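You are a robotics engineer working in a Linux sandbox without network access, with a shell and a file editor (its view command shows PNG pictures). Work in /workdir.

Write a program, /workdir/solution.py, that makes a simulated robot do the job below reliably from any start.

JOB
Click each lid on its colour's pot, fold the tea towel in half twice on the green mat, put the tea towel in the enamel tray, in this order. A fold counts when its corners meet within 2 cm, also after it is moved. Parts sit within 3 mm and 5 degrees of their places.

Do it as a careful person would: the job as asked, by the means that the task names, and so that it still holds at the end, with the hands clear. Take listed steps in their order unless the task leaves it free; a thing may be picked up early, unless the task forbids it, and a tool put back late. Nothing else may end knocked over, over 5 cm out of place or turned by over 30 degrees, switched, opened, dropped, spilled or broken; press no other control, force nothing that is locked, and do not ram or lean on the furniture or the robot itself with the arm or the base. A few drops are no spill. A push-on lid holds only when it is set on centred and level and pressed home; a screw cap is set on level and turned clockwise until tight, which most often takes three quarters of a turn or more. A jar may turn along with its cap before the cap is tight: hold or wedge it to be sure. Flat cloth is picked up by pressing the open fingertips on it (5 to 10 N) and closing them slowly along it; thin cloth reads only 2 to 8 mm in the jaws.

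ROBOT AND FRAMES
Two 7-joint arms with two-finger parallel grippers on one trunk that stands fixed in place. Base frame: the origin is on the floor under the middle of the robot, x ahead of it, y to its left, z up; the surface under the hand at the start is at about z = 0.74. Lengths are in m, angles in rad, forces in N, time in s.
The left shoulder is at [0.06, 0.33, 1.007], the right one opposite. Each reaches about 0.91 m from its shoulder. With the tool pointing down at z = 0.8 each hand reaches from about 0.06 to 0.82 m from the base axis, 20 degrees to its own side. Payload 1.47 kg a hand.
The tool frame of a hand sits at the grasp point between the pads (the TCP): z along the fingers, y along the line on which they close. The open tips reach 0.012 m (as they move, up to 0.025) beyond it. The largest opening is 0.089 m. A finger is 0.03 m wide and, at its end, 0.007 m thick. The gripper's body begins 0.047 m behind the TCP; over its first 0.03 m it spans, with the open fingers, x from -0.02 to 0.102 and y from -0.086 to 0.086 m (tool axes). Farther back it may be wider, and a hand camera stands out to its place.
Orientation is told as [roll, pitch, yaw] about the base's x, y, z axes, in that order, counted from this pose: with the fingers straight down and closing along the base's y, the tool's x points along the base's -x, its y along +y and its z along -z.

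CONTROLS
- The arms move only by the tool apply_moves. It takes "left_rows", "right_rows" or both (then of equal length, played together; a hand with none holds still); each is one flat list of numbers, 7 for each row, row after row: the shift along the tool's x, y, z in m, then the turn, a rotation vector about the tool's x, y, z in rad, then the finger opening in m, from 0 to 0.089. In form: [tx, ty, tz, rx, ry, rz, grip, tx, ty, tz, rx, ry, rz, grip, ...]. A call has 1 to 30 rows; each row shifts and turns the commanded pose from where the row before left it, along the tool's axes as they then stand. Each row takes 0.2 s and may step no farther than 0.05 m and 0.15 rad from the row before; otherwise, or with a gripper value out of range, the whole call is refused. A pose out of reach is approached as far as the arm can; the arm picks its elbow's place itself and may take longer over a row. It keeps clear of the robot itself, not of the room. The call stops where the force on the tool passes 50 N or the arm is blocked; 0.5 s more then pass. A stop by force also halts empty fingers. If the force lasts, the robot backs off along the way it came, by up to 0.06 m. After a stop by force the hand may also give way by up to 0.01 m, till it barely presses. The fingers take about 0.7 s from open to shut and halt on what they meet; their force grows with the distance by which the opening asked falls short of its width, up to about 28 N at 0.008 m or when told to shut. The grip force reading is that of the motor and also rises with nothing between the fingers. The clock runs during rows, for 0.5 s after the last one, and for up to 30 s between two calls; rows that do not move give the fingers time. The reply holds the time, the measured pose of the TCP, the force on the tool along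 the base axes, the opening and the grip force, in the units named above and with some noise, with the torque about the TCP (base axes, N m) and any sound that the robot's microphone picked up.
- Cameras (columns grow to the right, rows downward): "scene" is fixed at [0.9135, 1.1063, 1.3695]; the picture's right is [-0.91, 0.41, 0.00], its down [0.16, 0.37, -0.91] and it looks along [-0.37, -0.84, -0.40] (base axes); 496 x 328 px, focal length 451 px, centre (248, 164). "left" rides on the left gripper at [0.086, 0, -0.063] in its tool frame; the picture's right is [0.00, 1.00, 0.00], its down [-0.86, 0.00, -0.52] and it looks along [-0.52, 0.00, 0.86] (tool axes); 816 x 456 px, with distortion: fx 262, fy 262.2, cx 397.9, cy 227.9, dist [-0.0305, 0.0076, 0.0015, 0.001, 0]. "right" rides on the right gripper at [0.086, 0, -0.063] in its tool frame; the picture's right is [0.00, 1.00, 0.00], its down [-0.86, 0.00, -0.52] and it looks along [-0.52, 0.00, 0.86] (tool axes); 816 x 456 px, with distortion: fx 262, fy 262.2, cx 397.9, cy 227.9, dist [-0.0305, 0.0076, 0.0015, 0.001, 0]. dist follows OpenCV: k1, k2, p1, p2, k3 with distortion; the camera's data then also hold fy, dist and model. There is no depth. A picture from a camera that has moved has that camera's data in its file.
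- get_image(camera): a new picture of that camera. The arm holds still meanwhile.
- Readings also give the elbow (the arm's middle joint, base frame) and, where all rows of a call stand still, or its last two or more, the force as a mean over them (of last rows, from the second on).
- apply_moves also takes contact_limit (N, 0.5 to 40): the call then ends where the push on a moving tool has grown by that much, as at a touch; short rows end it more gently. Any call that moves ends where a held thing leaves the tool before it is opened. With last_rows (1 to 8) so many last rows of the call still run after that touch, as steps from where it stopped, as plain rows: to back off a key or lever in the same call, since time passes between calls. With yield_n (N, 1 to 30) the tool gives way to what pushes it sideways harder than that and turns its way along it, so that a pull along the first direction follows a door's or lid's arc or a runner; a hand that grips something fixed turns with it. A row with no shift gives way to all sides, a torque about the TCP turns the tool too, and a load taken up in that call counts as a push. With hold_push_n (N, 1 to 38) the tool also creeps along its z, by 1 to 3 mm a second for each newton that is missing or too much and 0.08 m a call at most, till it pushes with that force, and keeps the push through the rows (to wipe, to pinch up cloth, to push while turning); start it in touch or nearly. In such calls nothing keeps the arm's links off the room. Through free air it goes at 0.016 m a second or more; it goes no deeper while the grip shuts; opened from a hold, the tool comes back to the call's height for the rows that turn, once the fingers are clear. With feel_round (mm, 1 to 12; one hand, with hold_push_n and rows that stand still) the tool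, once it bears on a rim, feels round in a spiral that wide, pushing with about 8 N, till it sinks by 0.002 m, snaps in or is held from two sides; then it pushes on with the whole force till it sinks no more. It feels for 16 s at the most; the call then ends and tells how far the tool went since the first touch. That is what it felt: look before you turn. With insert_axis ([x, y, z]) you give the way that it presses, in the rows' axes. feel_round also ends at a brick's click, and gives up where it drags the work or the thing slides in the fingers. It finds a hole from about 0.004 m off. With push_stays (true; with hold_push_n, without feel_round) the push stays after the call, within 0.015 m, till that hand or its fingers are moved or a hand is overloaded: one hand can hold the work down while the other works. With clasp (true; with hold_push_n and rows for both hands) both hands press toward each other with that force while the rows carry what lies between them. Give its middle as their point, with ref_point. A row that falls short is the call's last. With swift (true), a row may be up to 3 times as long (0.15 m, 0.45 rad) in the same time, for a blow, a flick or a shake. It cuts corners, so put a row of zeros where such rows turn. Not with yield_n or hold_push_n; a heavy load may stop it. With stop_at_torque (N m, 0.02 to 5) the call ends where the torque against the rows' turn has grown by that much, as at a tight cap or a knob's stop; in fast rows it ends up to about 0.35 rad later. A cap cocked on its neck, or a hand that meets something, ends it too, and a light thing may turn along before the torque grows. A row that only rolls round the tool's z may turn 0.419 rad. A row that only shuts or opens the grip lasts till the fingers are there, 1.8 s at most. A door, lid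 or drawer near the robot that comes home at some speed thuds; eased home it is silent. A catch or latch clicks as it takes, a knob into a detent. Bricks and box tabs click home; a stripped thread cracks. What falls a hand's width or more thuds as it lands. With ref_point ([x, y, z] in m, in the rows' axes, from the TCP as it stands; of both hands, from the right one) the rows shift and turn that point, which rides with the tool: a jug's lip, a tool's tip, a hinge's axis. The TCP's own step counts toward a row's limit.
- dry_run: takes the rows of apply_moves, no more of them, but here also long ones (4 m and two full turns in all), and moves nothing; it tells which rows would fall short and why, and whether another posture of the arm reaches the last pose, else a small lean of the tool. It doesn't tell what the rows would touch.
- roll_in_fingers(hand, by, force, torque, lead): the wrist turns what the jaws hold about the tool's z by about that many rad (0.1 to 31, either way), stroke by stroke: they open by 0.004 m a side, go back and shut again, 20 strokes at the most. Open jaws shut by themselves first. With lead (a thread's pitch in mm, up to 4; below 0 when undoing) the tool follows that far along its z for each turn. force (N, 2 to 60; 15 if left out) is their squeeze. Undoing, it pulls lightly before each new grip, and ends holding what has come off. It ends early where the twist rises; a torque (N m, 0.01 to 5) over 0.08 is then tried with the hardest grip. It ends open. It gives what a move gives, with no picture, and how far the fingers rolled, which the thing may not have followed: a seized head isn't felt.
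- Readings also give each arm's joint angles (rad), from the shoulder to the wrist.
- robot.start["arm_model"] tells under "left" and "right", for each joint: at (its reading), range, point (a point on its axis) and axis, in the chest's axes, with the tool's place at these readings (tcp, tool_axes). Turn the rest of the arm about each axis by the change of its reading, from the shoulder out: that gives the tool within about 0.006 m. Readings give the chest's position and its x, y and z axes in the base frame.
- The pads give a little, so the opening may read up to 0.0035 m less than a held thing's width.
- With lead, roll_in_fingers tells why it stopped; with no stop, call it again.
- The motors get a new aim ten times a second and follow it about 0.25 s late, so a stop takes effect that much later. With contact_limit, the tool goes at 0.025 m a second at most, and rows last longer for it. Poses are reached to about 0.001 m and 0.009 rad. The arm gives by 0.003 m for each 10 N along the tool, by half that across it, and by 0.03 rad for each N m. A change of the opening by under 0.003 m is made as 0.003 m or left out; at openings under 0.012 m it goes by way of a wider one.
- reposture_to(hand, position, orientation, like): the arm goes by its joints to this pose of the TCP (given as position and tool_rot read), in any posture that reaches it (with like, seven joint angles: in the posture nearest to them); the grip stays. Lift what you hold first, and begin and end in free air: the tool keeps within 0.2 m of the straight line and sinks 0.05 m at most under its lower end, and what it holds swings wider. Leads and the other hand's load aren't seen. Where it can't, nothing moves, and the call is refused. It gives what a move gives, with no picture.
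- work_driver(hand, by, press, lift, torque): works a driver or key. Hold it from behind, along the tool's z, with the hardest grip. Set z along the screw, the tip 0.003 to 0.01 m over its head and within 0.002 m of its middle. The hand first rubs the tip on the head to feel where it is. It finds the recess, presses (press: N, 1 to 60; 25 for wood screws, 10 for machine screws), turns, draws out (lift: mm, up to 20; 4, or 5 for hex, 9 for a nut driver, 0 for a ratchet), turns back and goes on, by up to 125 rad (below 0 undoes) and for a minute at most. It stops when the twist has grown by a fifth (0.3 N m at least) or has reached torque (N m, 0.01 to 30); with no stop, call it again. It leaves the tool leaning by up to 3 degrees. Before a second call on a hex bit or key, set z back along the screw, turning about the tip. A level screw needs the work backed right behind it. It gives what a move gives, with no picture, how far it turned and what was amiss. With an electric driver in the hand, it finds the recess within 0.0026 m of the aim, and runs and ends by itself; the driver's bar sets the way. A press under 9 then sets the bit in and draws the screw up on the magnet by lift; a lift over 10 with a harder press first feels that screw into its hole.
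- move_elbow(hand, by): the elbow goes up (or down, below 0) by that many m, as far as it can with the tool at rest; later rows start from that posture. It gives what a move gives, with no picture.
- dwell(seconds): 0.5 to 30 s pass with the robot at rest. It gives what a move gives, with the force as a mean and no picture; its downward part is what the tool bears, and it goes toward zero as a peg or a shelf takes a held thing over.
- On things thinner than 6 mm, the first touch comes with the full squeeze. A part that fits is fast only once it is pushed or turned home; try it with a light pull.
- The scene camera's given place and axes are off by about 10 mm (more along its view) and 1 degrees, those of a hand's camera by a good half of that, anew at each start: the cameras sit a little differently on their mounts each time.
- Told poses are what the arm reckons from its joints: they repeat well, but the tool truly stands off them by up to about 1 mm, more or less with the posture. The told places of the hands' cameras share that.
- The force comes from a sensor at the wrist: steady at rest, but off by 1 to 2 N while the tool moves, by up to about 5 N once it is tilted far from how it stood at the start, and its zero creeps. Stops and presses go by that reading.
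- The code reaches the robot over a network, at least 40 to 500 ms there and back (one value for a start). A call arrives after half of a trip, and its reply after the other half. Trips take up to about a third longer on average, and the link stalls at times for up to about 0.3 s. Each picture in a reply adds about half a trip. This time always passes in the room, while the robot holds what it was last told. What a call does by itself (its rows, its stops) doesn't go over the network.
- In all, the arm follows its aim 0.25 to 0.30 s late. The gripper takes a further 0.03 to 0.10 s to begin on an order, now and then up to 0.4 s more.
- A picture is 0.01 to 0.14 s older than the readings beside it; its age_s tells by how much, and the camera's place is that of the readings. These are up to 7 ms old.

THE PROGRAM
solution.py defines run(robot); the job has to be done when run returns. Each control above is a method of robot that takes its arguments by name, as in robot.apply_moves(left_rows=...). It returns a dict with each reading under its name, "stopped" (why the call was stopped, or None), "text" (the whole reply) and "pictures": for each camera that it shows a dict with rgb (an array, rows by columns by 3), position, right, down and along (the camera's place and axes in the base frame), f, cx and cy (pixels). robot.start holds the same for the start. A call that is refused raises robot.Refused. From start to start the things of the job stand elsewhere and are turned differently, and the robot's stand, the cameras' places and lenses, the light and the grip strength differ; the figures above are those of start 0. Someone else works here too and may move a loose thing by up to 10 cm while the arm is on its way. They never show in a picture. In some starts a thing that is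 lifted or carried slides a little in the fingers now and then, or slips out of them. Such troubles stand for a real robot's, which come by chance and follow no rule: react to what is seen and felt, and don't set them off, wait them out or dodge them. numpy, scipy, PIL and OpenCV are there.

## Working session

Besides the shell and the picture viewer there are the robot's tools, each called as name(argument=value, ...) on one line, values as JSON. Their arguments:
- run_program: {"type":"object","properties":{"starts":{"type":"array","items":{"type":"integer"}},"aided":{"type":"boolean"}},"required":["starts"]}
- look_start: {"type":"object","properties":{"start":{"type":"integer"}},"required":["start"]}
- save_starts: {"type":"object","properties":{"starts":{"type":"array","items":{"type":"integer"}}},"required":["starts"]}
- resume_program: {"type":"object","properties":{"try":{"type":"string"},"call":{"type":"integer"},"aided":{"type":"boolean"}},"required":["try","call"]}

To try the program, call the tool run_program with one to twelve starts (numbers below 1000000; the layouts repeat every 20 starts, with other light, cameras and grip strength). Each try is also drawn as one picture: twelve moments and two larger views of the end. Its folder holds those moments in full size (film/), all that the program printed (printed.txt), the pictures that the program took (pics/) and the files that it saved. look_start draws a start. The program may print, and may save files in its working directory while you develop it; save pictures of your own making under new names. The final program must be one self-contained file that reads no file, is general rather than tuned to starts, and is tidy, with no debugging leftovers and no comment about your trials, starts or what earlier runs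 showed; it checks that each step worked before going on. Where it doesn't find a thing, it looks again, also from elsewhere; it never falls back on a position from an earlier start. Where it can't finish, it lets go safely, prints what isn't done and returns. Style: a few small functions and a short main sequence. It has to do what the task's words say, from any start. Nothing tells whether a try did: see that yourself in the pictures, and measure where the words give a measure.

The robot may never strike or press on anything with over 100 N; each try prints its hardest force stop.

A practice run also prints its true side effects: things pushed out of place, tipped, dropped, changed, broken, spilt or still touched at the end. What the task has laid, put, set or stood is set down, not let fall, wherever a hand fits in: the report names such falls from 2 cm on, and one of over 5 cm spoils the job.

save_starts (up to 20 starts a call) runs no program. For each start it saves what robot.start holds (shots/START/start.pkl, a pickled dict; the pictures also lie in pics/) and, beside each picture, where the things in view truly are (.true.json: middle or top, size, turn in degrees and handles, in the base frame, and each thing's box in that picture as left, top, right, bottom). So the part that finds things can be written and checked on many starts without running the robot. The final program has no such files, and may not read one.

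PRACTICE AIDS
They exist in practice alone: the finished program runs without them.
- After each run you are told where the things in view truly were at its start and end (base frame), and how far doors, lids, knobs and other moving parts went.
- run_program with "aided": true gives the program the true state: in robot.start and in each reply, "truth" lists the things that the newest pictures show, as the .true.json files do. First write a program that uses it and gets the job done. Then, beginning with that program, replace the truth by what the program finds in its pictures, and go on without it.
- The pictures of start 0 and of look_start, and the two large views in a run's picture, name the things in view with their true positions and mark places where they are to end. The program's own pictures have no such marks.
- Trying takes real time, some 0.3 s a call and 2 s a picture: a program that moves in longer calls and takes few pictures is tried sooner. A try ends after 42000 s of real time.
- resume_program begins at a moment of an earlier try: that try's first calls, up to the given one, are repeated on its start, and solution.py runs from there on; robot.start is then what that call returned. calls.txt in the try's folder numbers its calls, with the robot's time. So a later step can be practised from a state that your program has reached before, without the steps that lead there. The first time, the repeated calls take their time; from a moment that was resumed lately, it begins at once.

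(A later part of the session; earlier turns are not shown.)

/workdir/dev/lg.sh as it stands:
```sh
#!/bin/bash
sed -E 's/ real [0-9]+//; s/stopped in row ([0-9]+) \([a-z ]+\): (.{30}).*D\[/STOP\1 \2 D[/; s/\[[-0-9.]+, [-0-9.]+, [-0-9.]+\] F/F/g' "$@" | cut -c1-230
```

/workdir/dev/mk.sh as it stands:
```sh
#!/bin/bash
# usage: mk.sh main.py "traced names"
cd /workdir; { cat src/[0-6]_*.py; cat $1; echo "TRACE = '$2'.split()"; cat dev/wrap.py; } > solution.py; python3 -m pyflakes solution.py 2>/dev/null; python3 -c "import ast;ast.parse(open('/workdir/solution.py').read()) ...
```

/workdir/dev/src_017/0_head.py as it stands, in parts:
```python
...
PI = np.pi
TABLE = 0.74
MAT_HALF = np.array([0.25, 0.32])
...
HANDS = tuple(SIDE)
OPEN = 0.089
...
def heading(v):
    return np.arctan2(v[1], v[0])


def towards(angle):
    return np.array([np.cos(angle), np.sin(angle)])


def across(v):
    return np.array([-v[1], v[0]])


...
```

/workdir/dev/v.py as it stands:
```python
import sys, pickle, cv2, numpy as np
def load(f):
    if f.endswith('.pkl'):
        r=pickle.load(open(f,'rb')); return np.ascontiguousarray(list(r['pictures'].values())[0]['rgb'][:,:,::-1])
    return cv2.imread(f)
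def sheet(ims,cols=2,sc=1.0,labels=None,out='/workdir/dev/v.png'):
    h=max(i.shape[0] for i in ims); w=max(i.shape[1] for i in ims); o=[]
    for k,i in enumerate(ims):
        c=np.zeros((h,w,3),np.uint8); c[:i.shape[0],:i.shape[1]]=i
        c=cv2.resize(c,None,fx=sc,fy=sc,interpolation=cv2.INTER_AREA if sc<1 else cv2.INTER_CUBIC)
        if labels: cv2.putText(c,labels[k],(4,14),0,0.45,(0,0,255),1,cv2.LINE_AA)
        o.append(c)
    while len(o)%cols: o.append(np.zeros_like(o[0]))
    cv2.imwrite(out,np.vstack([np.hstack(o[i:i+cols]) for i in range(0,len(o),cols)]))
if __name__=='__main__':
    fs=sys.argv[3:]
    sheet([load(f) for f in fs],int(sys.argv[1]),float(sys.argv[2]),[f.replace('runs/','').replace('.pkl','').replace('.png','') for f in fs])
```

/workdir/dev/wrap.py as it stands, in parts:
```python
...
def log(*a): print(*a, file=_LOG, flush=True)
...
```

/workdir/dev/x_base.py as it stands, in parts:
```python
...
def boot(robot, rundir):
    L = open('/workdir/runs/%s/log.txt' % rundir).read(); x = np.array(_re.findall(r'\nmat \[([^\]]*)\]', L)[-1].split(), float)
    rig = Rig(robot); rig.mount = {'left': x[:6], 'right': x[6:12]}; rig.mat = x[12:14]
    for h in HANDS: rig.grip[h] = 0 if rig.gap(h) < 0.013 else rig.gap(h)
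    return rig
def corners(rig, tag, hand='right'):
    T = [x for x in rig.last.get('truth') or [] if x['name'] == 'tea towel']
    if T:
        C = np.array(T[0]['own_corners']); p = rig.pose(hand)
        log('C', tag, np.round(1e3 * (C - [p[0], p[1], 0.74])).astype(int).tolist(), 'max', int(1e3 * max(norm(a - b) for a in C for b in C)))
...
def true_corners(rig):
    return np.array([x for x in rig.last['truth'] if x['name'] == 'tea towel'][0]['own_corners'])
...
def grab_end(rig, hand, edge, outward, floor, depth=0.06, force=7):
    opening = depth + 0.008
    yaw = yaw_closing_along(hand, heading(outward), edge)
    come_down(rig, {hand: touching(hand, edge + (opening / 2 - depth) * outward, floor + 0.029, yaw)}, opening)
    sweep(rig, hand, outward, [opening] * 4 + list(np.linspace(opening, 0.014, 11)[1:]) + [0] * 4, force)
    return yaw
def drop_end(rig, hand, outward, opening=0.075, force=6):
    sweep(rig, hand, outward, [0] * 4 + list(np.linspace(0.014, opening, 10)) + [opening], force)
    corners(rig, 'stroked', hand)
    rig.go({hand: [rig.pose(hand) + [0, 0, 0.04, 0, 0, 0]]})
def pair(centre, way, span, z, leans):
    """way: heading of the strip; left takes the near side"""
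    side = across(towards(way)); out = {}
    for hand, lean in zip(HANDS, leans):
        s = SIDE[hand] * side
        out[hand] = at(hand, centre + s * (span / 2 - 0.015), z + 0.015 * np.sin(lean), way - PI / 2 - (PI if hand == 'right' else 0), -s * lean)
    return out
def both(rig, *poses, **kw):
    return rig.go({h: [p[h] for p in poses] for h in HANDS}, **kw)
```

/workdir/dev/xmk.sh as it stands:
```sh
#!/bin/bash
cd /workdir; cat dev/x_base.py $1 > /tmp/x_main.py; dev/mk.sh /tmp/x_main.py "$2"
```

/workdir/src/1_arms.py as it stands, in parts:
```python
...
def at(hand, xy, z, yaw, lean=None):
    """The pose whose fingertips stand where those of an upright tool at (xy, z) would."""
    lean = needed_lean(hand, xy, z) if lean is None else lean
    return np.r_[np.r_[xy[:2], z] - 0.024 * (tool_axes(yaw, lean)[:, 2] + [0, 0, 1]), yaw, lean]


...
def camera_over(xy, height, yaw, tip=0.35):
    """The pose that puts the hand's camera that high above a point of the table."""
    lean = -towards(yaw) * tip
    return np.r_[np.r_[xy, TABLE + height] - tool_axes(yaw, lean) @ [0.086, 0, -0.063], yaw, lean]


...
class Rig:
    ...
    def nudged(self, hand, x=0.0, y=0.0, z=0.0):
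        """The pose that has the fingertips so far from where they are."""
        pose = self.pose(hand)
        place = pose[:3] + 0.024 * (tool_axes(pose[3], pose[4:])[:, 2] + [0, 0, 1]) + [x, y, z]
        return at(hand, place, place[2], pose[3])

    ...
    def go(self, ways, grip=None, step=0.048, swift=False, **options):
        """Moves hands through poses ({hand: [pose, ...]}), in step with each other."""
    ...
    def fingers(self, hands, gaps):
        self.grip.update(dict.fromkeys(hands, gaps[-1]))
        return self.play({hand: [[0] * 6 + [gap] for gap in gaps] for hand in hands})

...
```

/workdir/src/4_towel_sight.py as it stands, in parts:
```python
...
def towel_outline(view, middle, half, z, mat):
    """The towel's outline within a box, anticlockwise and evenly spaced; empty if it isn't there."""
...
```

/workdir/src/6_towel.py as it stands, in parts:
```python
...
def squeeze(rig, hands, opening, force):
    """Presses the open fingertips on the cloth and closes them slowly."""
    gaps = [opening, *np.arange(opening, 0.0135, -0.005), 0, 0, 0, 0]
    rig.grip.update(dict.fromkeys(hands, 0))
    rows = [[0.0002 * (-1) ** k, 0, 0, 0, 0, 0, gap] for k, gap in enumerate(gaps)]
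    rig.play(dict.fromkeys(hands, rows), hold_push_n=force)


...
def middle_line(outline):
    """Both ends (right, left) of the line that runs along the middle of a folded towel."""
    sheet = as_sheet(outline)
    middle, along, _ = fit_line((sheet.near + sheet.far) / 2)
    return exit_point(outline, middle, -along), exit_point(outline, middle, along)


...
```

View /workdir/dev/v.png

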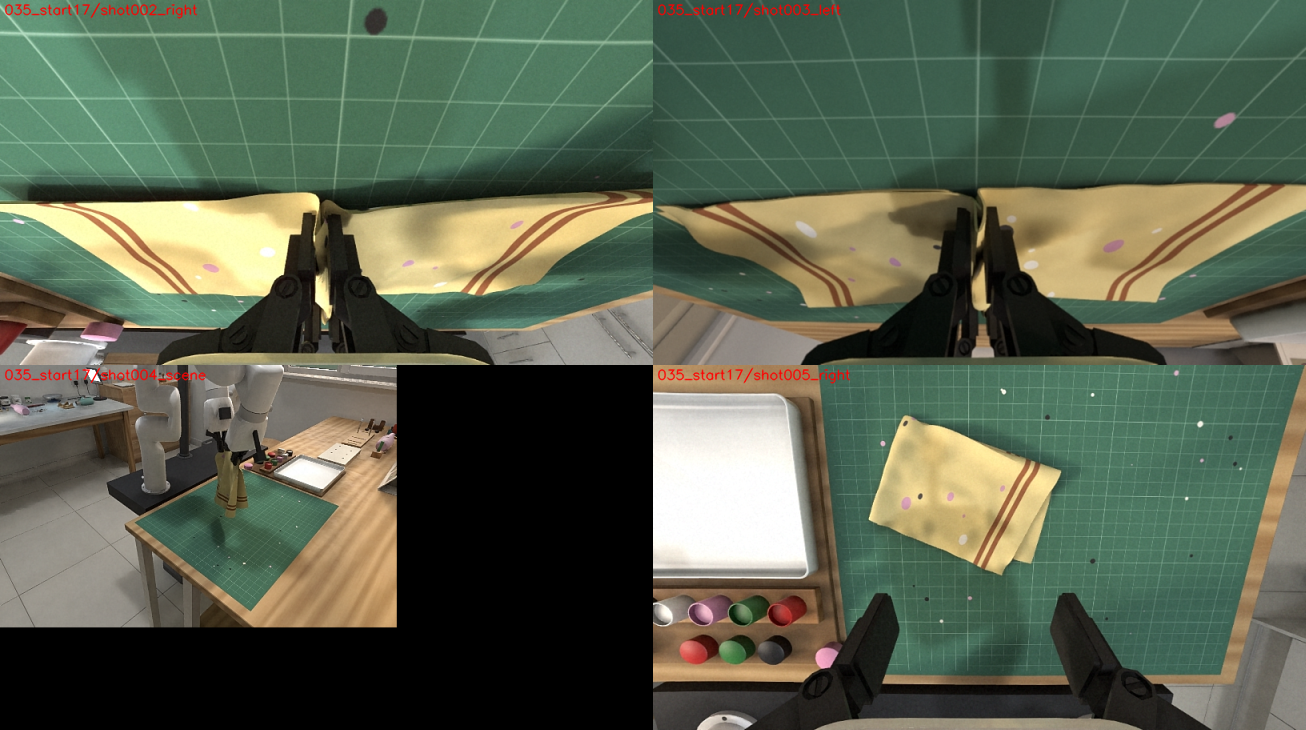

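```bash
cd /workdir; for r in 026 027 029 030; do echo == $r; dev/lg.sh runs/${r}_start17/log.txt | grep -E "gap 0.00|^C" | cut -c1-170 | head -14; done; python3 dev/v.py 4 0.75 runs/035_start17/film/*; ls runs/035_start17/film
```

```text
== 026
  #4 t=191.5 r [0.4523, -0.1956, 0.7668] F[-0.8, -1.0, 9.5] gap 0.0065 5.1 {'hold_push_n': 10}  D[5, 10, 366, 373, 375, 364] Z[3, 2, 1, 1]
  #5 t=193.1 r [0.4492, -0.1974, 0.8061] F[-0.1, 0.1, -0.2] gap 0.0032 28.3   D[5, 10, 350, 356, 359, 347] Z[3, 2, 1, 1]
  #6 t=198.2 r [0.4873, 0.0433, 0.7776] F[-0.2, -1.3, 4.9] gap 0.0032 28.1   D[13, 17, 18, 26, 22, 29] Z[1, 1, 1, 1]
  #14 t=217.2 l [0.4883, 0.039, 0.7726] F[0.3, -0.1, 0.1] gap 0.0000 22.4   D[13, 17, 18, 26, 22, 29] Z[1, 1, 1, 1]
== 027
  #4 t=188.8 r [0.4537, -0.1941, 0.7669] F[-1.5, 1.2, 11.2] gap 0.0089 28.2 {'hold_push_n': 10}  D[9, 20, 366, 388, 384, 370] Z[3, 1, 1, 2]
  #5 t=189.9 r [0.4488, -0.2, 0.8055] F[0.0, 0.0, -0.5] gap 0.0032 13.9   D[11, 22, 339, 363, 358, 344] Z[2, 1, 1, 2]
C pinched [[-88, 163, 2], [-75, -176, 1], [-63, -195, 1], [-78, 168, 2]] max 363
  #7 t=193.2 r [0.4513, -0.1931, 0.8897] F[0.0, -0.2, -0.7] gap 0.0032 28.0   D[10, 21, 190, 216, 211, 196] Z[2, 1, 1, 2]
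C h15 [[-100, 84, 2], [-85, -106, 1], [-76, -126, 1], [-91, 90, 2]] max 216
  #8 t=194.9 r [0.4502, -0.192, 0.941] F[0.1, -0.1, -0.3] gap 0.0032 28.0   D[11, 29, 41, 78, 71, 49] Z[2, 1, 1, 1]
C h20 [[-92, 3, 2], [-86, -38, 1], [-79, -67, 1], [-84, 11, 1]] max 78
  #9 t=196.4 r [0.4508, -0.1931, 1.0094] F[-0.2, -0.1, -0.6] gap 0.0032 28.0   D[20, 39, 38, 35, 52, 23] Z[62, 61, 25, 56]
  #10 t=198.4 r [0.4509, -0.1932, 1.0093] F[-0.1, -0.1, -0.5] gap 0.0032 28.7   D[23, 38, 39, 33, 52, 21] Z[62, 60, 25, 55]
C hang [[-64, 25, 62], [-82, -10, 60], [-66, -12, 25], [-66, 3, 55]] max 52
  #12 t=201.7 r [0.4507, -0.1969, 0.9255] F[0.1, -0.5, -0.1] gap 0.0032 27.9   D[53, 47, 49, 38, 90, 24] Z[1, 1, 1, 1]
C touch [[-86, -12, 1], [-96, -60, 1], [-74, -102, 1], [-72, -64, 1]] max 90
  #13 t=204.1 r [0.4494, 0.046, 0.7774] F[0.0, -1.5, 7.5] gap 0.0036 27.4   D[34, 46, 17, 34, 62, 24] Z[1, 1, 1, 1]
C land A [[-94, -158, 1], [-90, -175, 1], [-62, -212, 1], [-66, -178, 1]] max 62
== 029
  #4 t=188.4 r [0.4532, -0.2115, 0.7666] F[-0.5, 1.5, 9.8] gap 0.0032 28.2 {'hold_push_n': 10}  D[5, 26, 370, 392, 394, 368] Z[3, 1, 1, 1]
  #5 t=189.7 r [0.4486, -0.2167, 0.8051] F[0.1, -0.2, -0.3] gap 0.0032 28.3   D[5, 28, 354, 377, 379, 352] Z[3, 1, 1, 1]
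C pinched [[-75, 197, 3], [-74, -157, 1], [-60, -182, 1], [-70, 195, 1]] max 379
  #6 t=192.6 r [0.4507, -0.3649, 1.0219] F[0.0, -0.1, -0.3] gap 0.0032 28.1   D[9, 36, 42, 16, 25, 37] Z[52, 86, 51, 52]
  #7 t=193.9 r [0.4508, -0.365, 1.0218] F[0.2, -0.1, -0.4] gap 0.0032 27.8   D[8, 36, 43, 18, 26, 38] Z[51, 86, 51, 52]
C hang [[-71, -1, 51], [-69, -26, 86], [-60, -25, 51], [-69, -9, 52]] max 43
  #8 t=197.1 r [0.4521, -0.0161, 0.7736] F[-0.1, -0.5, 2.1] gap 0.0032 27.6   D[3, 36, 27, 9, 12, 28] Z[1, 5, 3, 2]
C land [[-79, -195, 1], [-79, -168, 5], [-70, -203, 3], [-76, -196, 2]] max 36
C released [[-79, -193, 1], [-79, -166, 5], [-70, -201, 3], [-76, -195, 2]] max 36
C slid [[-75, -57, 1], [-75, -30, 5], [-66, -65, 2], [-72, -59, 2]] max 36
C lifted [[-73, -56, 1], [-73, -29, 5], [-64, -64, 3], [-70, -58, 2]] max 36
C slid [[-75, -59, 1], [-74, -32, 5], [-65, -67, 3], [-71, -61, 2]] max 36
C lifted [[-73, -58, 1], [-73, -31, 5], [-64, -66, 3], [-70, -59, 2]] max 36
  #25 t=235.4 l [0.4525, -0.0278, 0.7676] F[1.7, -0.3, 9.3] gap 0.0076 6.3 {'hold_push_n': 10}  D[4, 51, 42, 9, 13, 44] Z[1, 6, 3, 2]
== 030
  #4 t=192.7 r [0.4276, -0.1829, 0.7668] F[0.3, -0.1, 9.8] gap 0.0067 6.1 {'hold_push_n': 10}  D[22, 15, 357, 384, 370, 371] Z[1, 2, 1, 2]
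C pinched [[-69, 163, 1], [-63, -194, 2], [-55, -207, 1], [-52, 177, 2]] max 384
  #5 t=196.6 r [0.4242, -0.3682, 1.0157] F[-0.2, 0.0, -0.5] gap 0.0032 28.0   D[23, 29, 54, 33, 52, 31] Z[89, 52, 42, 70]
  #6 t=198.7 r [0.4243, -0.3683, 1.0158] F[-0.1, -0.2, -0.5] gap 0.0032 27.7   D[23, 29, 54, 32, 52, 31] Z[89, 51, 42, 70]
C hang [[-65, 35, 89], [-53, -2, 51], [-76, 15, 42], [-61, 22, 70]] max 54
  #7 t=202.0 r [0.4257, -0.0147, 0.7755] F[1.4, -0.3, 3.3] gap 0.0032 28.3   D[54, 13, 61, 53, 73, 42] Z[1, 3, 1, 1]
C land [[-94, -133, 1], [-70, -190, 3], [-71, -203, 1], [-45, -156, 1]] max 73
C released [[-93, -132, 1], [-69, -189, 3], [-70, -201, 1], [-44, -154, 1]] max 72
C fence 0.055 [[-42, 3, 1], [-19, -21, 3], [-22, -35, 1], [-9, -5, 2]] max 42
C fence 0.046 [[-42, -3, 1], [-18, -17, 4], [-22, -30, 1], [-8, -8, 6]] max 34
C fenced [[-40, -1, 1], [-17, -41, 3], [-18, -57, 1], [-4, -14, 1]] max 60
C swept [[-70, -128, 1], [-44, -171, 3], [-45, -187, 1], [-29, -143, 1]] max 64
  #23 t=235.5 l [0.4022, -0.0263, 0.7684] F[1.0, 1.2, 6.9] gap 0.0036 28.0 {'hold_push_n': 8}  D[42, 15, 48, 45, 61, 31] Z[1, 3, 1, 1]
C carry pinch [[-68, -137, 1], [-42, -178, 3], [-43, -193, 1], [-28, -150, 1]] max 61
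00_172s.png
01_172s.png
02_182s.png
03_182s.png
04_194s.png
05_194s.png
06_199s.png
07_199s.png
08_211s.png
09_211s.png
10_212s.png
11_212s.png
```

```bash
cd /workdir; python3 - <<'E'
import sys; sys.path.insert(0,'dev')
from v import *
ims=[load(f)[210:456,310:510] for f in ('runs/035_start17/shot003_left.pkl','runs/035_start17/shot002_right.pkl','runs/031_start17/shot002_left.pkl','runs/031_start17/shot004_left.pkl','runs/033_start17/shot002_left.pkl','runs/033_start17/shot003_left.pkl')]
ims=[(255*(i/255.)**0.7).astype(np.uint8) for i in ims]
sheet(ims,3,2.4)
E
```

```text
(no output)
```

View /workdir/dev/v.png

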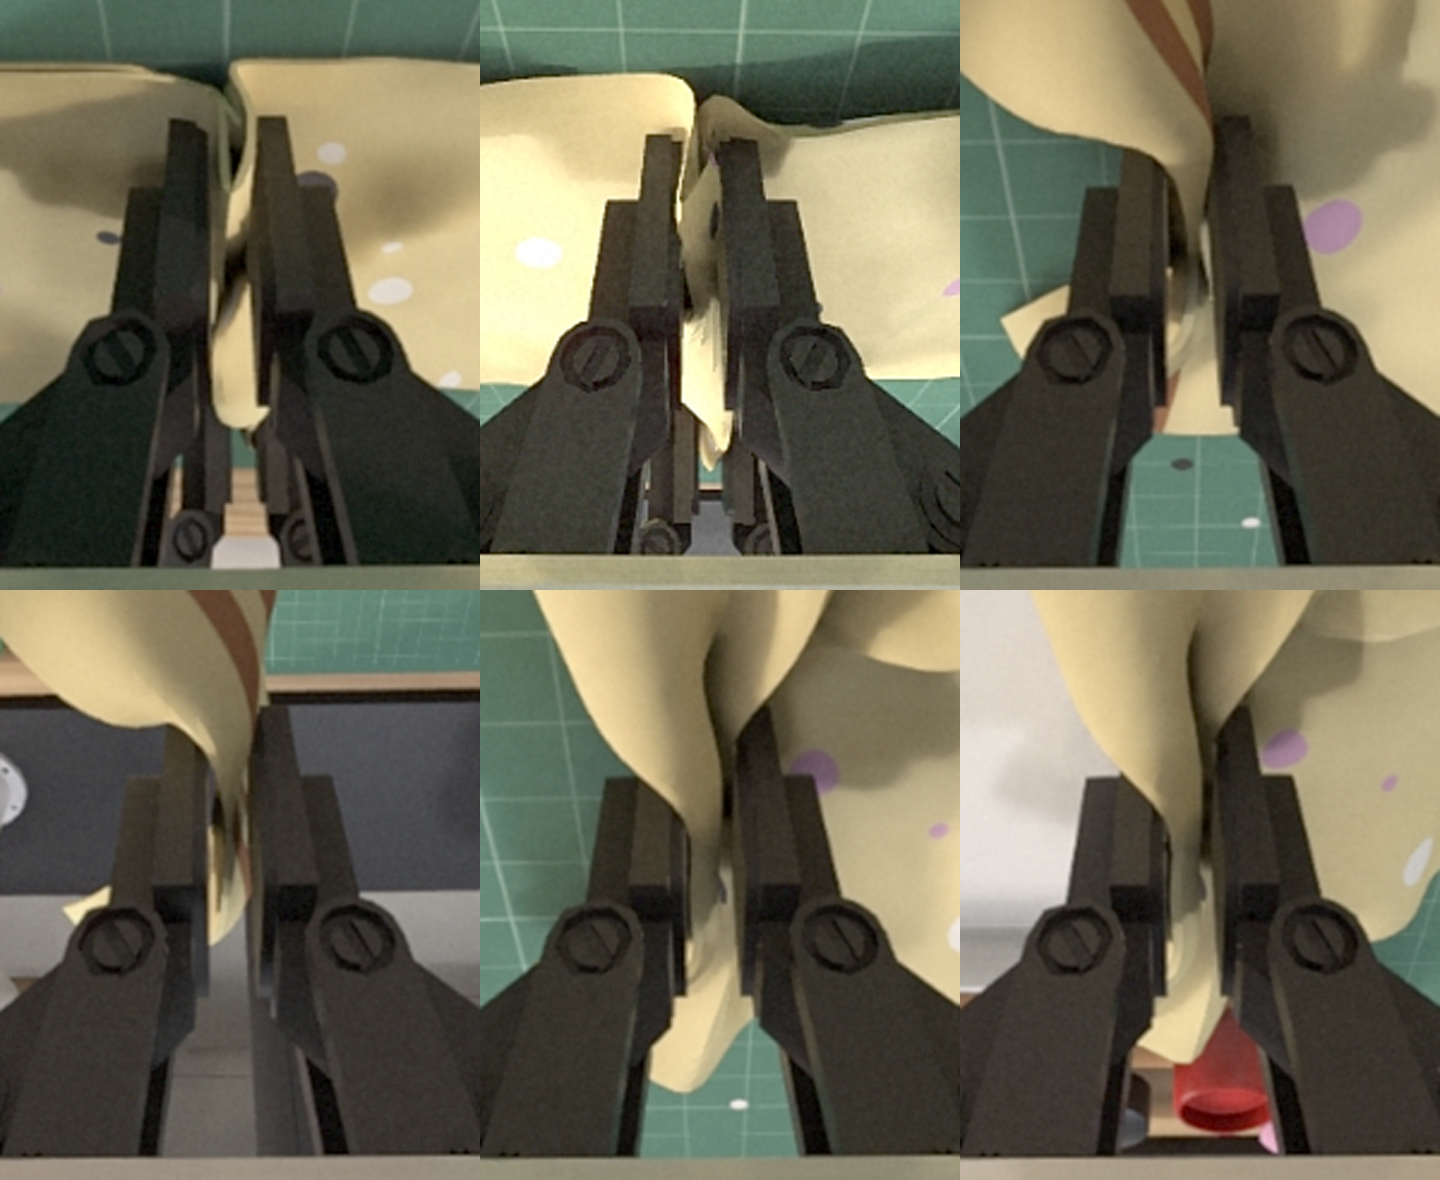

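```bash
cd /workdir; cat > dev/x1.py <<'E'
def run(robot):
    rig = boot(robot, '017_start17')
    view = rig.view('right'); outline = towel_outline(view, rig.mat, MAT_HALF + 0.1, TABLE + 0.003, rig.mat)
    right, left = middle_line(outline); way = heading(left - right); W = (right + left) / 2 - 0.0145 * towards(way); log(W, way)
    L, S, O = (0.22, 0.22), 0.124, 0.058
    both(rig, pair(W, way - 0.4, 0.3, 0.92, L), pair(W, way, S, 0.82, L), swift=True, grip=O)
    both(rig, pair(W, way, S, 0.767, L), step=0.03)
    squeeze(rig, HANDS, O, 9); corners(rig, 'pinched')
    lay = way - 0.45; d = towards(lay); E = np.array([0.52, rig.mat[1] + 0.2]); M = (0.35, 0.35)
    both(rig, pair(W, way, S, 0.8, L), pair(W, way - 0.15, S, 0.9, M), pair(W, lay, S, 1.02, M), pair(E - 0.29 * d, lay, S, 1.02, M)); corners(rig, 'hang')
    both(rig, *[pair(E - b * d, lay, S, TABLE + h, l) for b, h, l in ((0.28, 0.245, M), (0.04, 0.055, L), (0, 0.037, L))]); corners(rig, 'land')
    rig.fingers(HANDS, [0.015, 0.028])
    both(rig, pair(E + 0.02 * d, lay, S, 0.8, L), step=0.015); corners(rig, 'released')
    both(rig, pair(E, lay, 0.35, 0.92, L), swift=True)
    rig.go({'left': [at('left', (0.35, 0.3), 1.0, PI / 2)], 'right': [camera_over(E - 0.1 * d, 0.3, -PI)]}, swift=True, grip=OPEN); rig.view('right')
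    C = true_corners(rig)[:, :2]
    if norm(C[0] - C[3]) > 0.02 or norm(C[1] - C[2]) > 0.02: return
    shift = C[[0, 3]].mean(0) - C[[1, 2]].mean(0); log('shift', shift)
    tip = C[1] if C[1] @ d < C[2] @ d else C[2]
    yaw = grab_end(rig, 'right', tip - 0.04 * across(d) + 0.005 * d, -d, TABLE + 0.003, depth=0.04, force=5); corners(rig, 'grabbed')
    rig.go({'right': [rig.nudged('right', z=0.012)]}); corners(rig, 'lifted')
    rig.go({'right': [rig.nudged('right', *(shift - 0.008 * d), 0)]}, step=0.01); corners(rig, 'pulled')
    rig.go({'right': [rig.nudged('right', z=-0.008)]})
    drop_end(rig, 'right', -d, 0.06, 5); corners(rig, 'released')
    rig.go({'right': [camera_over(E - 0.1 * d, 0.3, -PI)]}, swift=True, grip=OPEN); rig.view('right')
E
dev/xmk.sh dev/x1.py ""
```

```text
(no output)
```

resume_program(try="021_start17", call=71, aided=true)

```text
start 17: the program ran to its end; ended at 208 s after 11 calls; force stops 0; side effects: none; picture: runs/036_start17/film.png
truly, at the start (base frame, m): pot lid middle [0.257, 0.208, 0.757], turned -90.0 degrees; pot lid middle [0.261, 0.44, 0.754], turned -105.0 degrees; pot lid middle [0.247, 0.117, 0.757], turned 129.0 degrees; pot lid middle [0.257, 0.27, 0.757], turned -90.0 degrees; pot lid middle [0.257, 0.332, 0.757], turned -90.0 degrees; tea towel middle [0.331, -0.399, 0.759], its own corners [[0.323, -0.362, 0.741], [0.451, -0.472, 0.743], [0.372, -0.424, 0.793], [0.21, -0.346, 0.741]], 25% lying open; green mat top [0.45, -0.22, 0.74], turned 90.0 degrees; enamel tray top [0.5, 0.27, 0.753], turned -90.0 degrees; drying rack middle [0.53, 0.615, 0.754], turned -90.0 degrees; enamel tray middle [0.5, 0.27, 0.761], turned -90.0 degrees
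truly, at the end (base frame, m): pot lid middle [0.257, 0.208, 0.757], turned -90.0 degrees; pot lid middle [0.261, 0.44, 0.754], turned -105.0 degrees; pot lid middle [0.247, 0.117, 0.757], turned 129.0 degrees; pot lid middle [0.257, 0.27, 0.757], turned -90.0 degrees; pot lid middle [0.257, 0.332, 0.757], turned -90.0 degrees; tea towel middle [0.494, -0.103, 0.745], its own corners [[0.373, -0.157, 0.741], [0.386, -0.165, 0.743], [0.411, -0.202, 0.742], [0.4, -0.196, 0.741]], 28% lying open; green mat top [0.45, -0.22, 0.74], turned 90.0 degrees; enamel tray top [0.5, 0.27, 0.753], turned -90.0 degrees; finger paint set middle [0.335, 0.27, 0.769], turned -90.0 degrees; finger paint board middle [0.425, 0.27, 0.744], turned -90.0 degrees; enamel tray middle [0.5, 0.27, 0.761], turned -90.0 degrees; drying rack middle [0.53, 0.615, 0.754], turned -90.0 degrees
```

```bash
cd /workdir; d=$(ls -d runs/* | tail -1); dev/lg.sh $d/log.txt; python3 dev/v.py 2 0.9 $d/shot00[2-5]*.pkl
```

```text
  #1 shot001_right [[0.374, 0.021, 0.743], [0.376, -0.415, 0.741], [0.382, -0.421, 0.741], [0.379, 0.017, 0.741]] open 0.51 d [6, 8, 436, 438, 442, 432]
[ 0.45075771 -0.21114327] 1.5754054944167322
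  #2 t=180.2 l [0.3977, -0.2116, 0.8247] F[0.3, -0.3, 0.0] gap 0.0580 0.0 r [0.5029, -0.2107, 0.8237] F[0.5, -0.1, 0.1] gap 0.0580 0.0   D[6, 8, 436, 438, 442, 432] Z[3, 1, 1, 1]
  #3 t=182.3 l [0.3975, -0.2121, 0.7681] F[0.3, -0.1, 0.1] gap 0.0580 0.1 r [0.5037, -0.2109, 0.7696] F[0.3, 0.0, 0.2] gap 0.0580 0.2   D[6, 8, 436, 438, 442, 432] Z[3, 1, 1, 1]
  #4 t=188.1 l [0.4005, -0.213, 0.7699] F[0.7, 2.0, 9.6] gap 0.0115 26.5 r [0.5038, -0.2105, 0.768] F[-0.2, 0.2, 8.8] gap 0.0040 17.5 {'hold_push_n': 9}  D[6, 14, 386, 393, 397, 382] Z[3, 2, 1, 1]
C pinched [[-127, 204, 3], [-122, -182, 2], [-113, -193, 1], [-123, 200, 1]] max 397
  #5 t=190.8 l [0.3458, -0.2534, 1.0187] F[3.2, -1.6, 0.1] gap 0.0115 26.0 r [0.444, -0.3009, 1.0196] F[-2.2, 1.2, 0.5] gap 0.0040 16.7   D[29, 40, 28, 13, 42, 33] Z[52, 72, 50, 47]
C hang [[-116, 16, 52], [-125, -2, 72], [-99, -23, 50], [-105, -11, 47]] max 42
  #6 t=193.8 l [0.4715, 0.0044, 0.7785] F[2.9, -1.3, -0.1] gap 0.0115 25.8 r [0.5693, -0.0406, 0.7781] F[-2.7, 0.9, 1.5] gap 0.0040 17.3   D[47, 45, 15, 13, 59, 34] Z[1, 3, 2, 1]
C land [[-196, -116, 1], [-183, -124, 3], [-157, -161, 2], [-169, -155, 1]] max 59
  #7 t=200.2 l [0.4699, 0.0052, 0.778] F[0.4, 0.0, 0.1] gap 0.0276 0.0 r [0.5686, -0.0423, 0.7781] F[0.2, -0.2, 0.6] gap 0.0281 0.0   D[47, 44, 15, 12, 58, 34] Z[1, 3, 2, 1]
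  #8 t=201.9 l [0.4815, 0.0245, 0.8022] F[0.2, 0.1, 0.0] gap 0.0276 0.1 r [0.5768, -0.0208, 0.8033] F[0.1, -0.2, 0.4] gap 0.0281 0.0   D[47, 44, 15, 12, 58, 34] Z[1, 3, 2, 1]
C released [[-204, -136, 1], [-191, -144, 3], [-166, -181, 2], [-177, -175, 1]] max 58
  #9 t=204.2 l [0.3725, 0.0532, 0.9233] F[0.1, 0.1, 0.2] gap 0.0276 0.0 r [0.6677, -0.0871, 0.9219] F[0.1, -0.1, 0.6] gap 0.0281 0.1   D[47, 44, 15, 12, 58, 34] Z[1, 3, 2, 1]
  #10 t=207.3 l [0.3498, 0.3, 0.9992] F[0.0, -0.1, 0.0] gap 0.0888 0.0 r [0.418, -0.1053, 0.9521] F[-0.2, -0.3, -0.5] gap 0.0888 0.1   D[47, 44, 15, 12, 58, 34] Z[1, 3, 2, 1]
  #11 shot002_right [[0.373, -0.157, 0.741], [0.386, -0.165, 0.743], [0.411, -0.202, 0.742], [0.4, -0.196, 0.741]] open 0.28 d [47, 44, 15, 12, 58, 34]
```

View /workdir/dev/v.png

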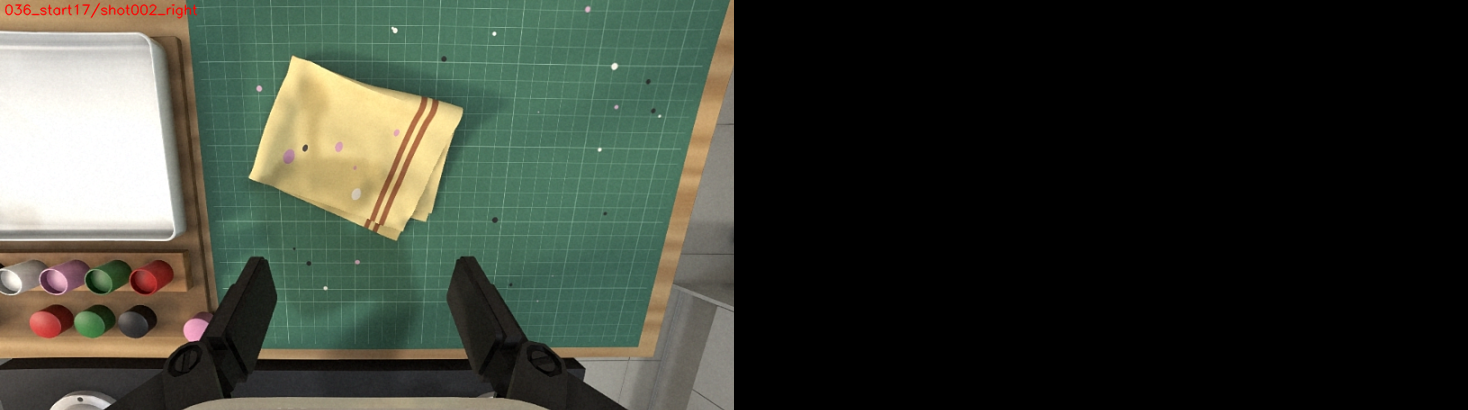

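```bash
cd /workdir; python3 - <<'E'
import pickle,glob,numpy as np
np.set_printoptions(precision=0,suppress=True,linewidth=200)
for f in ['026_start17/shot002*','029_start17/shot002*','030_start17/shot002*','032_start17/shot002*','033_start17/shot004*','035_start17/shot005*','036_start17/shot002*','035_start17/shot004*','035_start17/shot002*','031_start17/shot002*','031_start17/shot004*']:
    r=pickle.load(open(glob.glob('runs/'+f)[0],'rb'))
    T=[t for t in r['truth'] if t['name']=='tea towel'][0]
    C=np.array(T['own_corners']); K=np.array(T['corners'])
    print(f, 'top',T['top_z'])
    for k in K: print('   ',(k-[0,0,0.74])*1e3, np.linalg.norm(C-k,axis=1)*1e3)
E
```

```text
026_start17/shot002* top 0.771
    [405.  77.   3.] [199. 200. 217. 208.]
    [ 401. -140.    1.] [23. 17.  0. 27.]
    [ 574. -114.    1.] [159. 177. 175. 149.]
    [559.  86.   2.] [253. 264. 276. 254.]
029_start17/shot002* top 0.774
    [375.  13.  17.] [225. 197. 233. 226.]
    [ 373. -211.    1.] [ 0. 27. 12.  4.]
    [ 529. -213.    1.] [156. 159. 147. 153.]
    [531.   4.   6.] [267. 246. 268. 267.]
030_start17/shot002* top 0.761
    [ 355. -218.    1.] [73. 12.  0. 54.]
    [ 507. -227.   12.] [192. 153. 153. 138.]
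    [530.  -1.  10.] [247. 269. 279. 226.]
    [379.  29.   8.] [184. 236. 248. 200.]
032_start17/shot002* top 0.773
    [375.  -3.  15.] [207. 199. 234. 207.]
    [ 379. -237.    1.] [29. 36.  0. 27.]
    [ 528. -213.    1.] [157. 150. 151. 153.]
    [531. -11.   1.] [255. 244. 272. 253.]
033_start17/shot004* top 0.785
    [427. 399.  17.] [233. 194. 230. 229.]
    [423. 166.  14.] [ 0. 40.  7.  5.]
    [581. 170.  15.] [158. 167. 153. 157.]
    [576. 382.  15.] [265. 237. 259. 261.]
035_start17/shot005* top 0.759
    [ 398. -196.    1.] [46. 48.  0. 41.]
    [ 531. -227.   12.] [157. 170. 137. 155.]
    [603. -13.   1.] [249. 264. 275. 253.]
    [464.  39.  15.] [202. 210. 244. 207.]
036_start17/shot002* top 0.772
    [ 373. -157.    1.] [ 0. 15. 59. 47.]
    [ 542. -225.   22.] [183. 168. 134. 146.]
    [603. -27.   8.] [264. 257. 260. 264.]
    [459.  33.  14.] [209. 211. 240. 237.]
035_start17/shot004* top 1.003
    [ 329. -254.  201.] [162. 153. 192. 160.]
    [ 458. -321.   42.] [133. 147. 118. 132.]
    [ 491. -253.   68.] [135. 156. 134. 135.]
    [ 338. -227.  213.] [170. 164. 204. 169.]
035_start17/shot002* top 0.774
    [375. -17.   3.] [  0. 369. 377.   6.]
    [ 399. -393.    1.] [377.   9.   0. 373.]
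    [ 547. -375.   15.] [397. 155. 150. 392.]
    [532. -20.  13.] [157. 392. 396. 153.]
031_start17/shot002* top 0.765
    [398.  -2.  10.] [ 16. 411. 416.  10.]
    [ 381. -418.    1.] [425.   8.   0. 413.]
    [ 530. -417.   15.] [440. 156. 150. 432.]
    [505.  13.  13.] [ 98. 445. 449. 107.]
031_start17/shot004* top 1.18
    [402.  37. 363.] [ 77. 341. 362.  70.]
    [517.  -1.  82.] [357. 133. 134. 360.]
    [539.  68. 391.] [120. 389. 403. 128.]
    [423.  91. 414.] [  0. 393. 412.  16.]
```

```bash
cd /workdir; cat > dev/x1.py <<'E'
def run(robot):
    rig = boot(robot, '017_start17')
    view = rig.view('right'); outline = towel_outline(view, rig.mat, MAT_HALF + 0.1, TABLE + 0.003, rig.mat)
    right, left = middle_line(outline); way = heading(left - right); W = (right + left) / 2 - 0.0165 * towards(way); log(W, way)
    L, S, O = (0.0, 0.42), 0.124, 0.051
    both(rig, pair(W, way - 0.4, 0.3, 0.92, L), pair(W, way, S, 0.82, L), swift=True, grip=O)
    both(rig, pair(W, way, S, 0.769, L), step=0.03)
    squeeze(rig, HANDS, O, 8); corners(rig, 'pinched')
    rig.fingers(HANDS, [0, 0]); rig.view('left')
    both(rig, pair(W, way, S, 0.83, L)); corners(rig, 'lifted'); rig.view('left')
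    S -= 0.004
    lay = way - 0.45; d = towards(lay); E = np.array([0.52, rig.mat[1] + 0.2]); M = (0.25, 0.42)
    both(rig, pair(W, way - 0.15, S, 0.9, M), pair(W, lay, S, 1.02, M), pair(E - 0.29 * d, lay, S, 1.02, M)); corners(rig, 'hang')
    C = true_corners(rig)
    if norm(C[0] - C[3]) > 0.028 or norm(C[1] - C[2]) > 0.028: return
    L = (0.2, 0.25)
    both(rig, *[pair(E - b * d, lay, S, TABLE + h, l) for b, h, l in ((0.28, 0.245, M), (0.04, 0.055, L), (0, 0.037, L))]); corners(rig, 'land')
    rig.fingers(HANDS, [0.028])
    both(rig, pair(E + 0.02 * d, lay, S, 0.8, L), step=0.015); corners(rig, 'released')
    both(rig, pair(E, lay, 0.35, 0.92, L), swift=True)
    rig.go({'left': [at('left', (0.35, 0.3), 1.0, PI / 2)], 'right': [camera_over(E - 0.1 * d, 0.3, -PI)]}, swift=True, grip=OPEN); rig.view('right')
E
dev/xmk.sh dev/x1.py ""
```

```text
(no output)
```

resume_program(try="021_start17", call=71, aided=true)

```text
start 17: the program ran to its end; ended at 194 s after 9 calls; force stops 0; side effects: paint towel is still touched; picture: runs/037_start17/film.png
truly, at the start (base frame, m): pot lid middle [0.257, 0.208, 0.757], turned -90.0 degrees; pot lid middle [0.261, 0.44, 0.754], turned -105.0 degrees; pot lid middle [0.247, 0.117, 0.757], turned 129.0 degrees; pot lid middle [0.257, 0.27, 0.757], turned -90.0 degrees; pot lid middle [0.257, 0.332, 0.757], turned -90.0 degrees; tea towel middle [0.331, -0.399, 0.759], its own corners [[0.323, -0.362, 0.741], [0.451, -0.472, 0.743], [0.372, -0.424, 0.793], [0.21, -0.346, 0.741]], 25% lying open; green mat top [0.45, -0.22, 0.74], turned 90.0 degrees; enamel tray top [0.5, 0.27, 0.753], turned -90.0 degrees; drying rack middle [0.53, 0.615, 0.754], turned -90.0 degrees; enamel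 tray middle [0.5, 0.27, 0.761], turned -90.0 degrees
truly, at the end (base frame, m): pot lid middle [0.257, 0.208, 0.757], turned -90.0 degrees; pot lid middle [0.261, 0.44, 0.754], turned -105.0 degrees; pot lid middle [0.247, 0.117, 0.757], turned 129.0 degrees; pot lid middle [0.257, 0.27, 0.757], turned -90.0 degrees; pot lid middle [0.257, 0.332, 0.757], turned -90.0 degrees; tea towel middle [0.425, -0.278, 0.899], its own corners [[0.381, -0.192, 0.793], [0.353, -0.238, 0.818], [0.458, -0.28, 0.764], [0.428, -0.242, 0.763]], 12% lying open; enamel tray top [0.5, 0.27, 0.753], turned -90.0 degrees
```

```bash
cd /workdir; d=$(ls -d runs/* | tail -1); dev/lg.sh $d/log.txt; python3 - $d <<'E'
import sys,glob; sys.path.insert(0,'dev')
from v import *
fs=sorted(glob.glob(sys.argv[1]+'/shot*'))[1:]
ims=[cv2.resize(load(f)[150:456,220:600],None,fx=2,fy=2,interpolation=cv2.INTER_CUBIC) if 'left' in f else load(f)[:,28:788] for f in fs]
sheet(ims,2,1)
E
```

```text
  #1 shot001_right [[0.374, 0.021, 0.743], [0.376, -0.415, 0.741], [0.382, -0.421, 0.741], [0.379, 0.017, 0.741]] open 0.51 d [6, 8, 436, 438, 442, 432]
[ 0.45076692 -0.21314324] 1.5754054944167322
  #2 t=179.5 l [0.401, -0.2136, 0.8193] F[0.1, -0.1, -0.3] gap 0.0508 0.0 r [0.5084, -0.213, 0.824] F[0.8, 0.0, 0.5] gap 0.0508 0.0   D[6, 8, 436, 438, 442, 432] Z[3, 1, 1, 1]
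  #3 t=181.7 l [0.405, -0.2139, 0.7703] F[0.3, 0.1, 0.0] gap 0.0508 0.1 r [0.5067, -0.2128, 0.7746] F[0.7, -0.2, 0.2] gap 0.0508 0.0   D[6, 8, 436, 438, 442, 432] Z[3, 1, 1, 1]
  #4 t=187.3 l [0.4064, -0.2149, 0.7668] F[1.0, -0.2, 8.4] gap 0.0024 25.8 r [0.5049, -0.2106, 0.7707] F[-1.6, 1.2, 11.3] gap 0.0103 26.4 {'hold_push_n': 8}  D[5, 14, 398, 408, 410, 396] Z[3, 2, 1, 1]
C pinched [[-132, 210, 3], [-121, -188, 2], [-113, -200, 1], [-127, 208, 1]] max 410
  #5 t=188.7 l [0.4064, -0.2149, 0.7668] F[1.0, -0.2, 8.5] gap 0.0024 25.4 r [0.5049, -0.2106, 0.7707] F[-1.7, 1.2, 11.4] gap 0.0103 26.4   D[5, 14, 398, 408, 410, 396] Z[3, 2, 1, 1]
  #6 shot002_left [[0.373, -0.001, 0.743], [0.384, -0.399, 0.742], [0.392, -0.411, 0.741], [0.378, -0.003, 0.741]] open 0.47 d [5, 14, 398, 408, 410, 396]
  #7 t=190.7 l [0.4033, -0.2116, 0.8227] F[3.1, -0.5, -0.1] gap 0.0024 25.6 r [0.5046, -0.2147, 0.8283] F[-2.4, 0.1, -0.2] gap 0.0040 8.7   D[5, 19, 361, 375, 377, 359] Z[3, 1, 1, 1]
C lifted [[-118, 198, 3], [-122, -163, 1], [-111, -179, 1], [-113, 196, 1]] max 377
  #8 shot003_left [[0.387, -0.017, 0.743], [0.383, -0.378, 0.741], [0.394, -0.394, 0.741], [0.392, -0.019, 0.741]] open 0.42 d [5, 19, 361, 375, 377, 359]
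  #9 t=194.2 l [0.3485, -0.2568, 1.0232] F[1.6, -0.8, -0.1] gap 0.0024 25.4 r [0.4453, -0.3021, 1.0239] F[-0.9, 0.2, 0.2] gap 0.0040 7.8   D[71, 125, 38, 49, 117, 88] Z[40, 77, 24, 18]
C hang [[-93, 52, 40], [-97, 44, 77], [-14, -34, 24], [-45, 4, 18]] max 125
```

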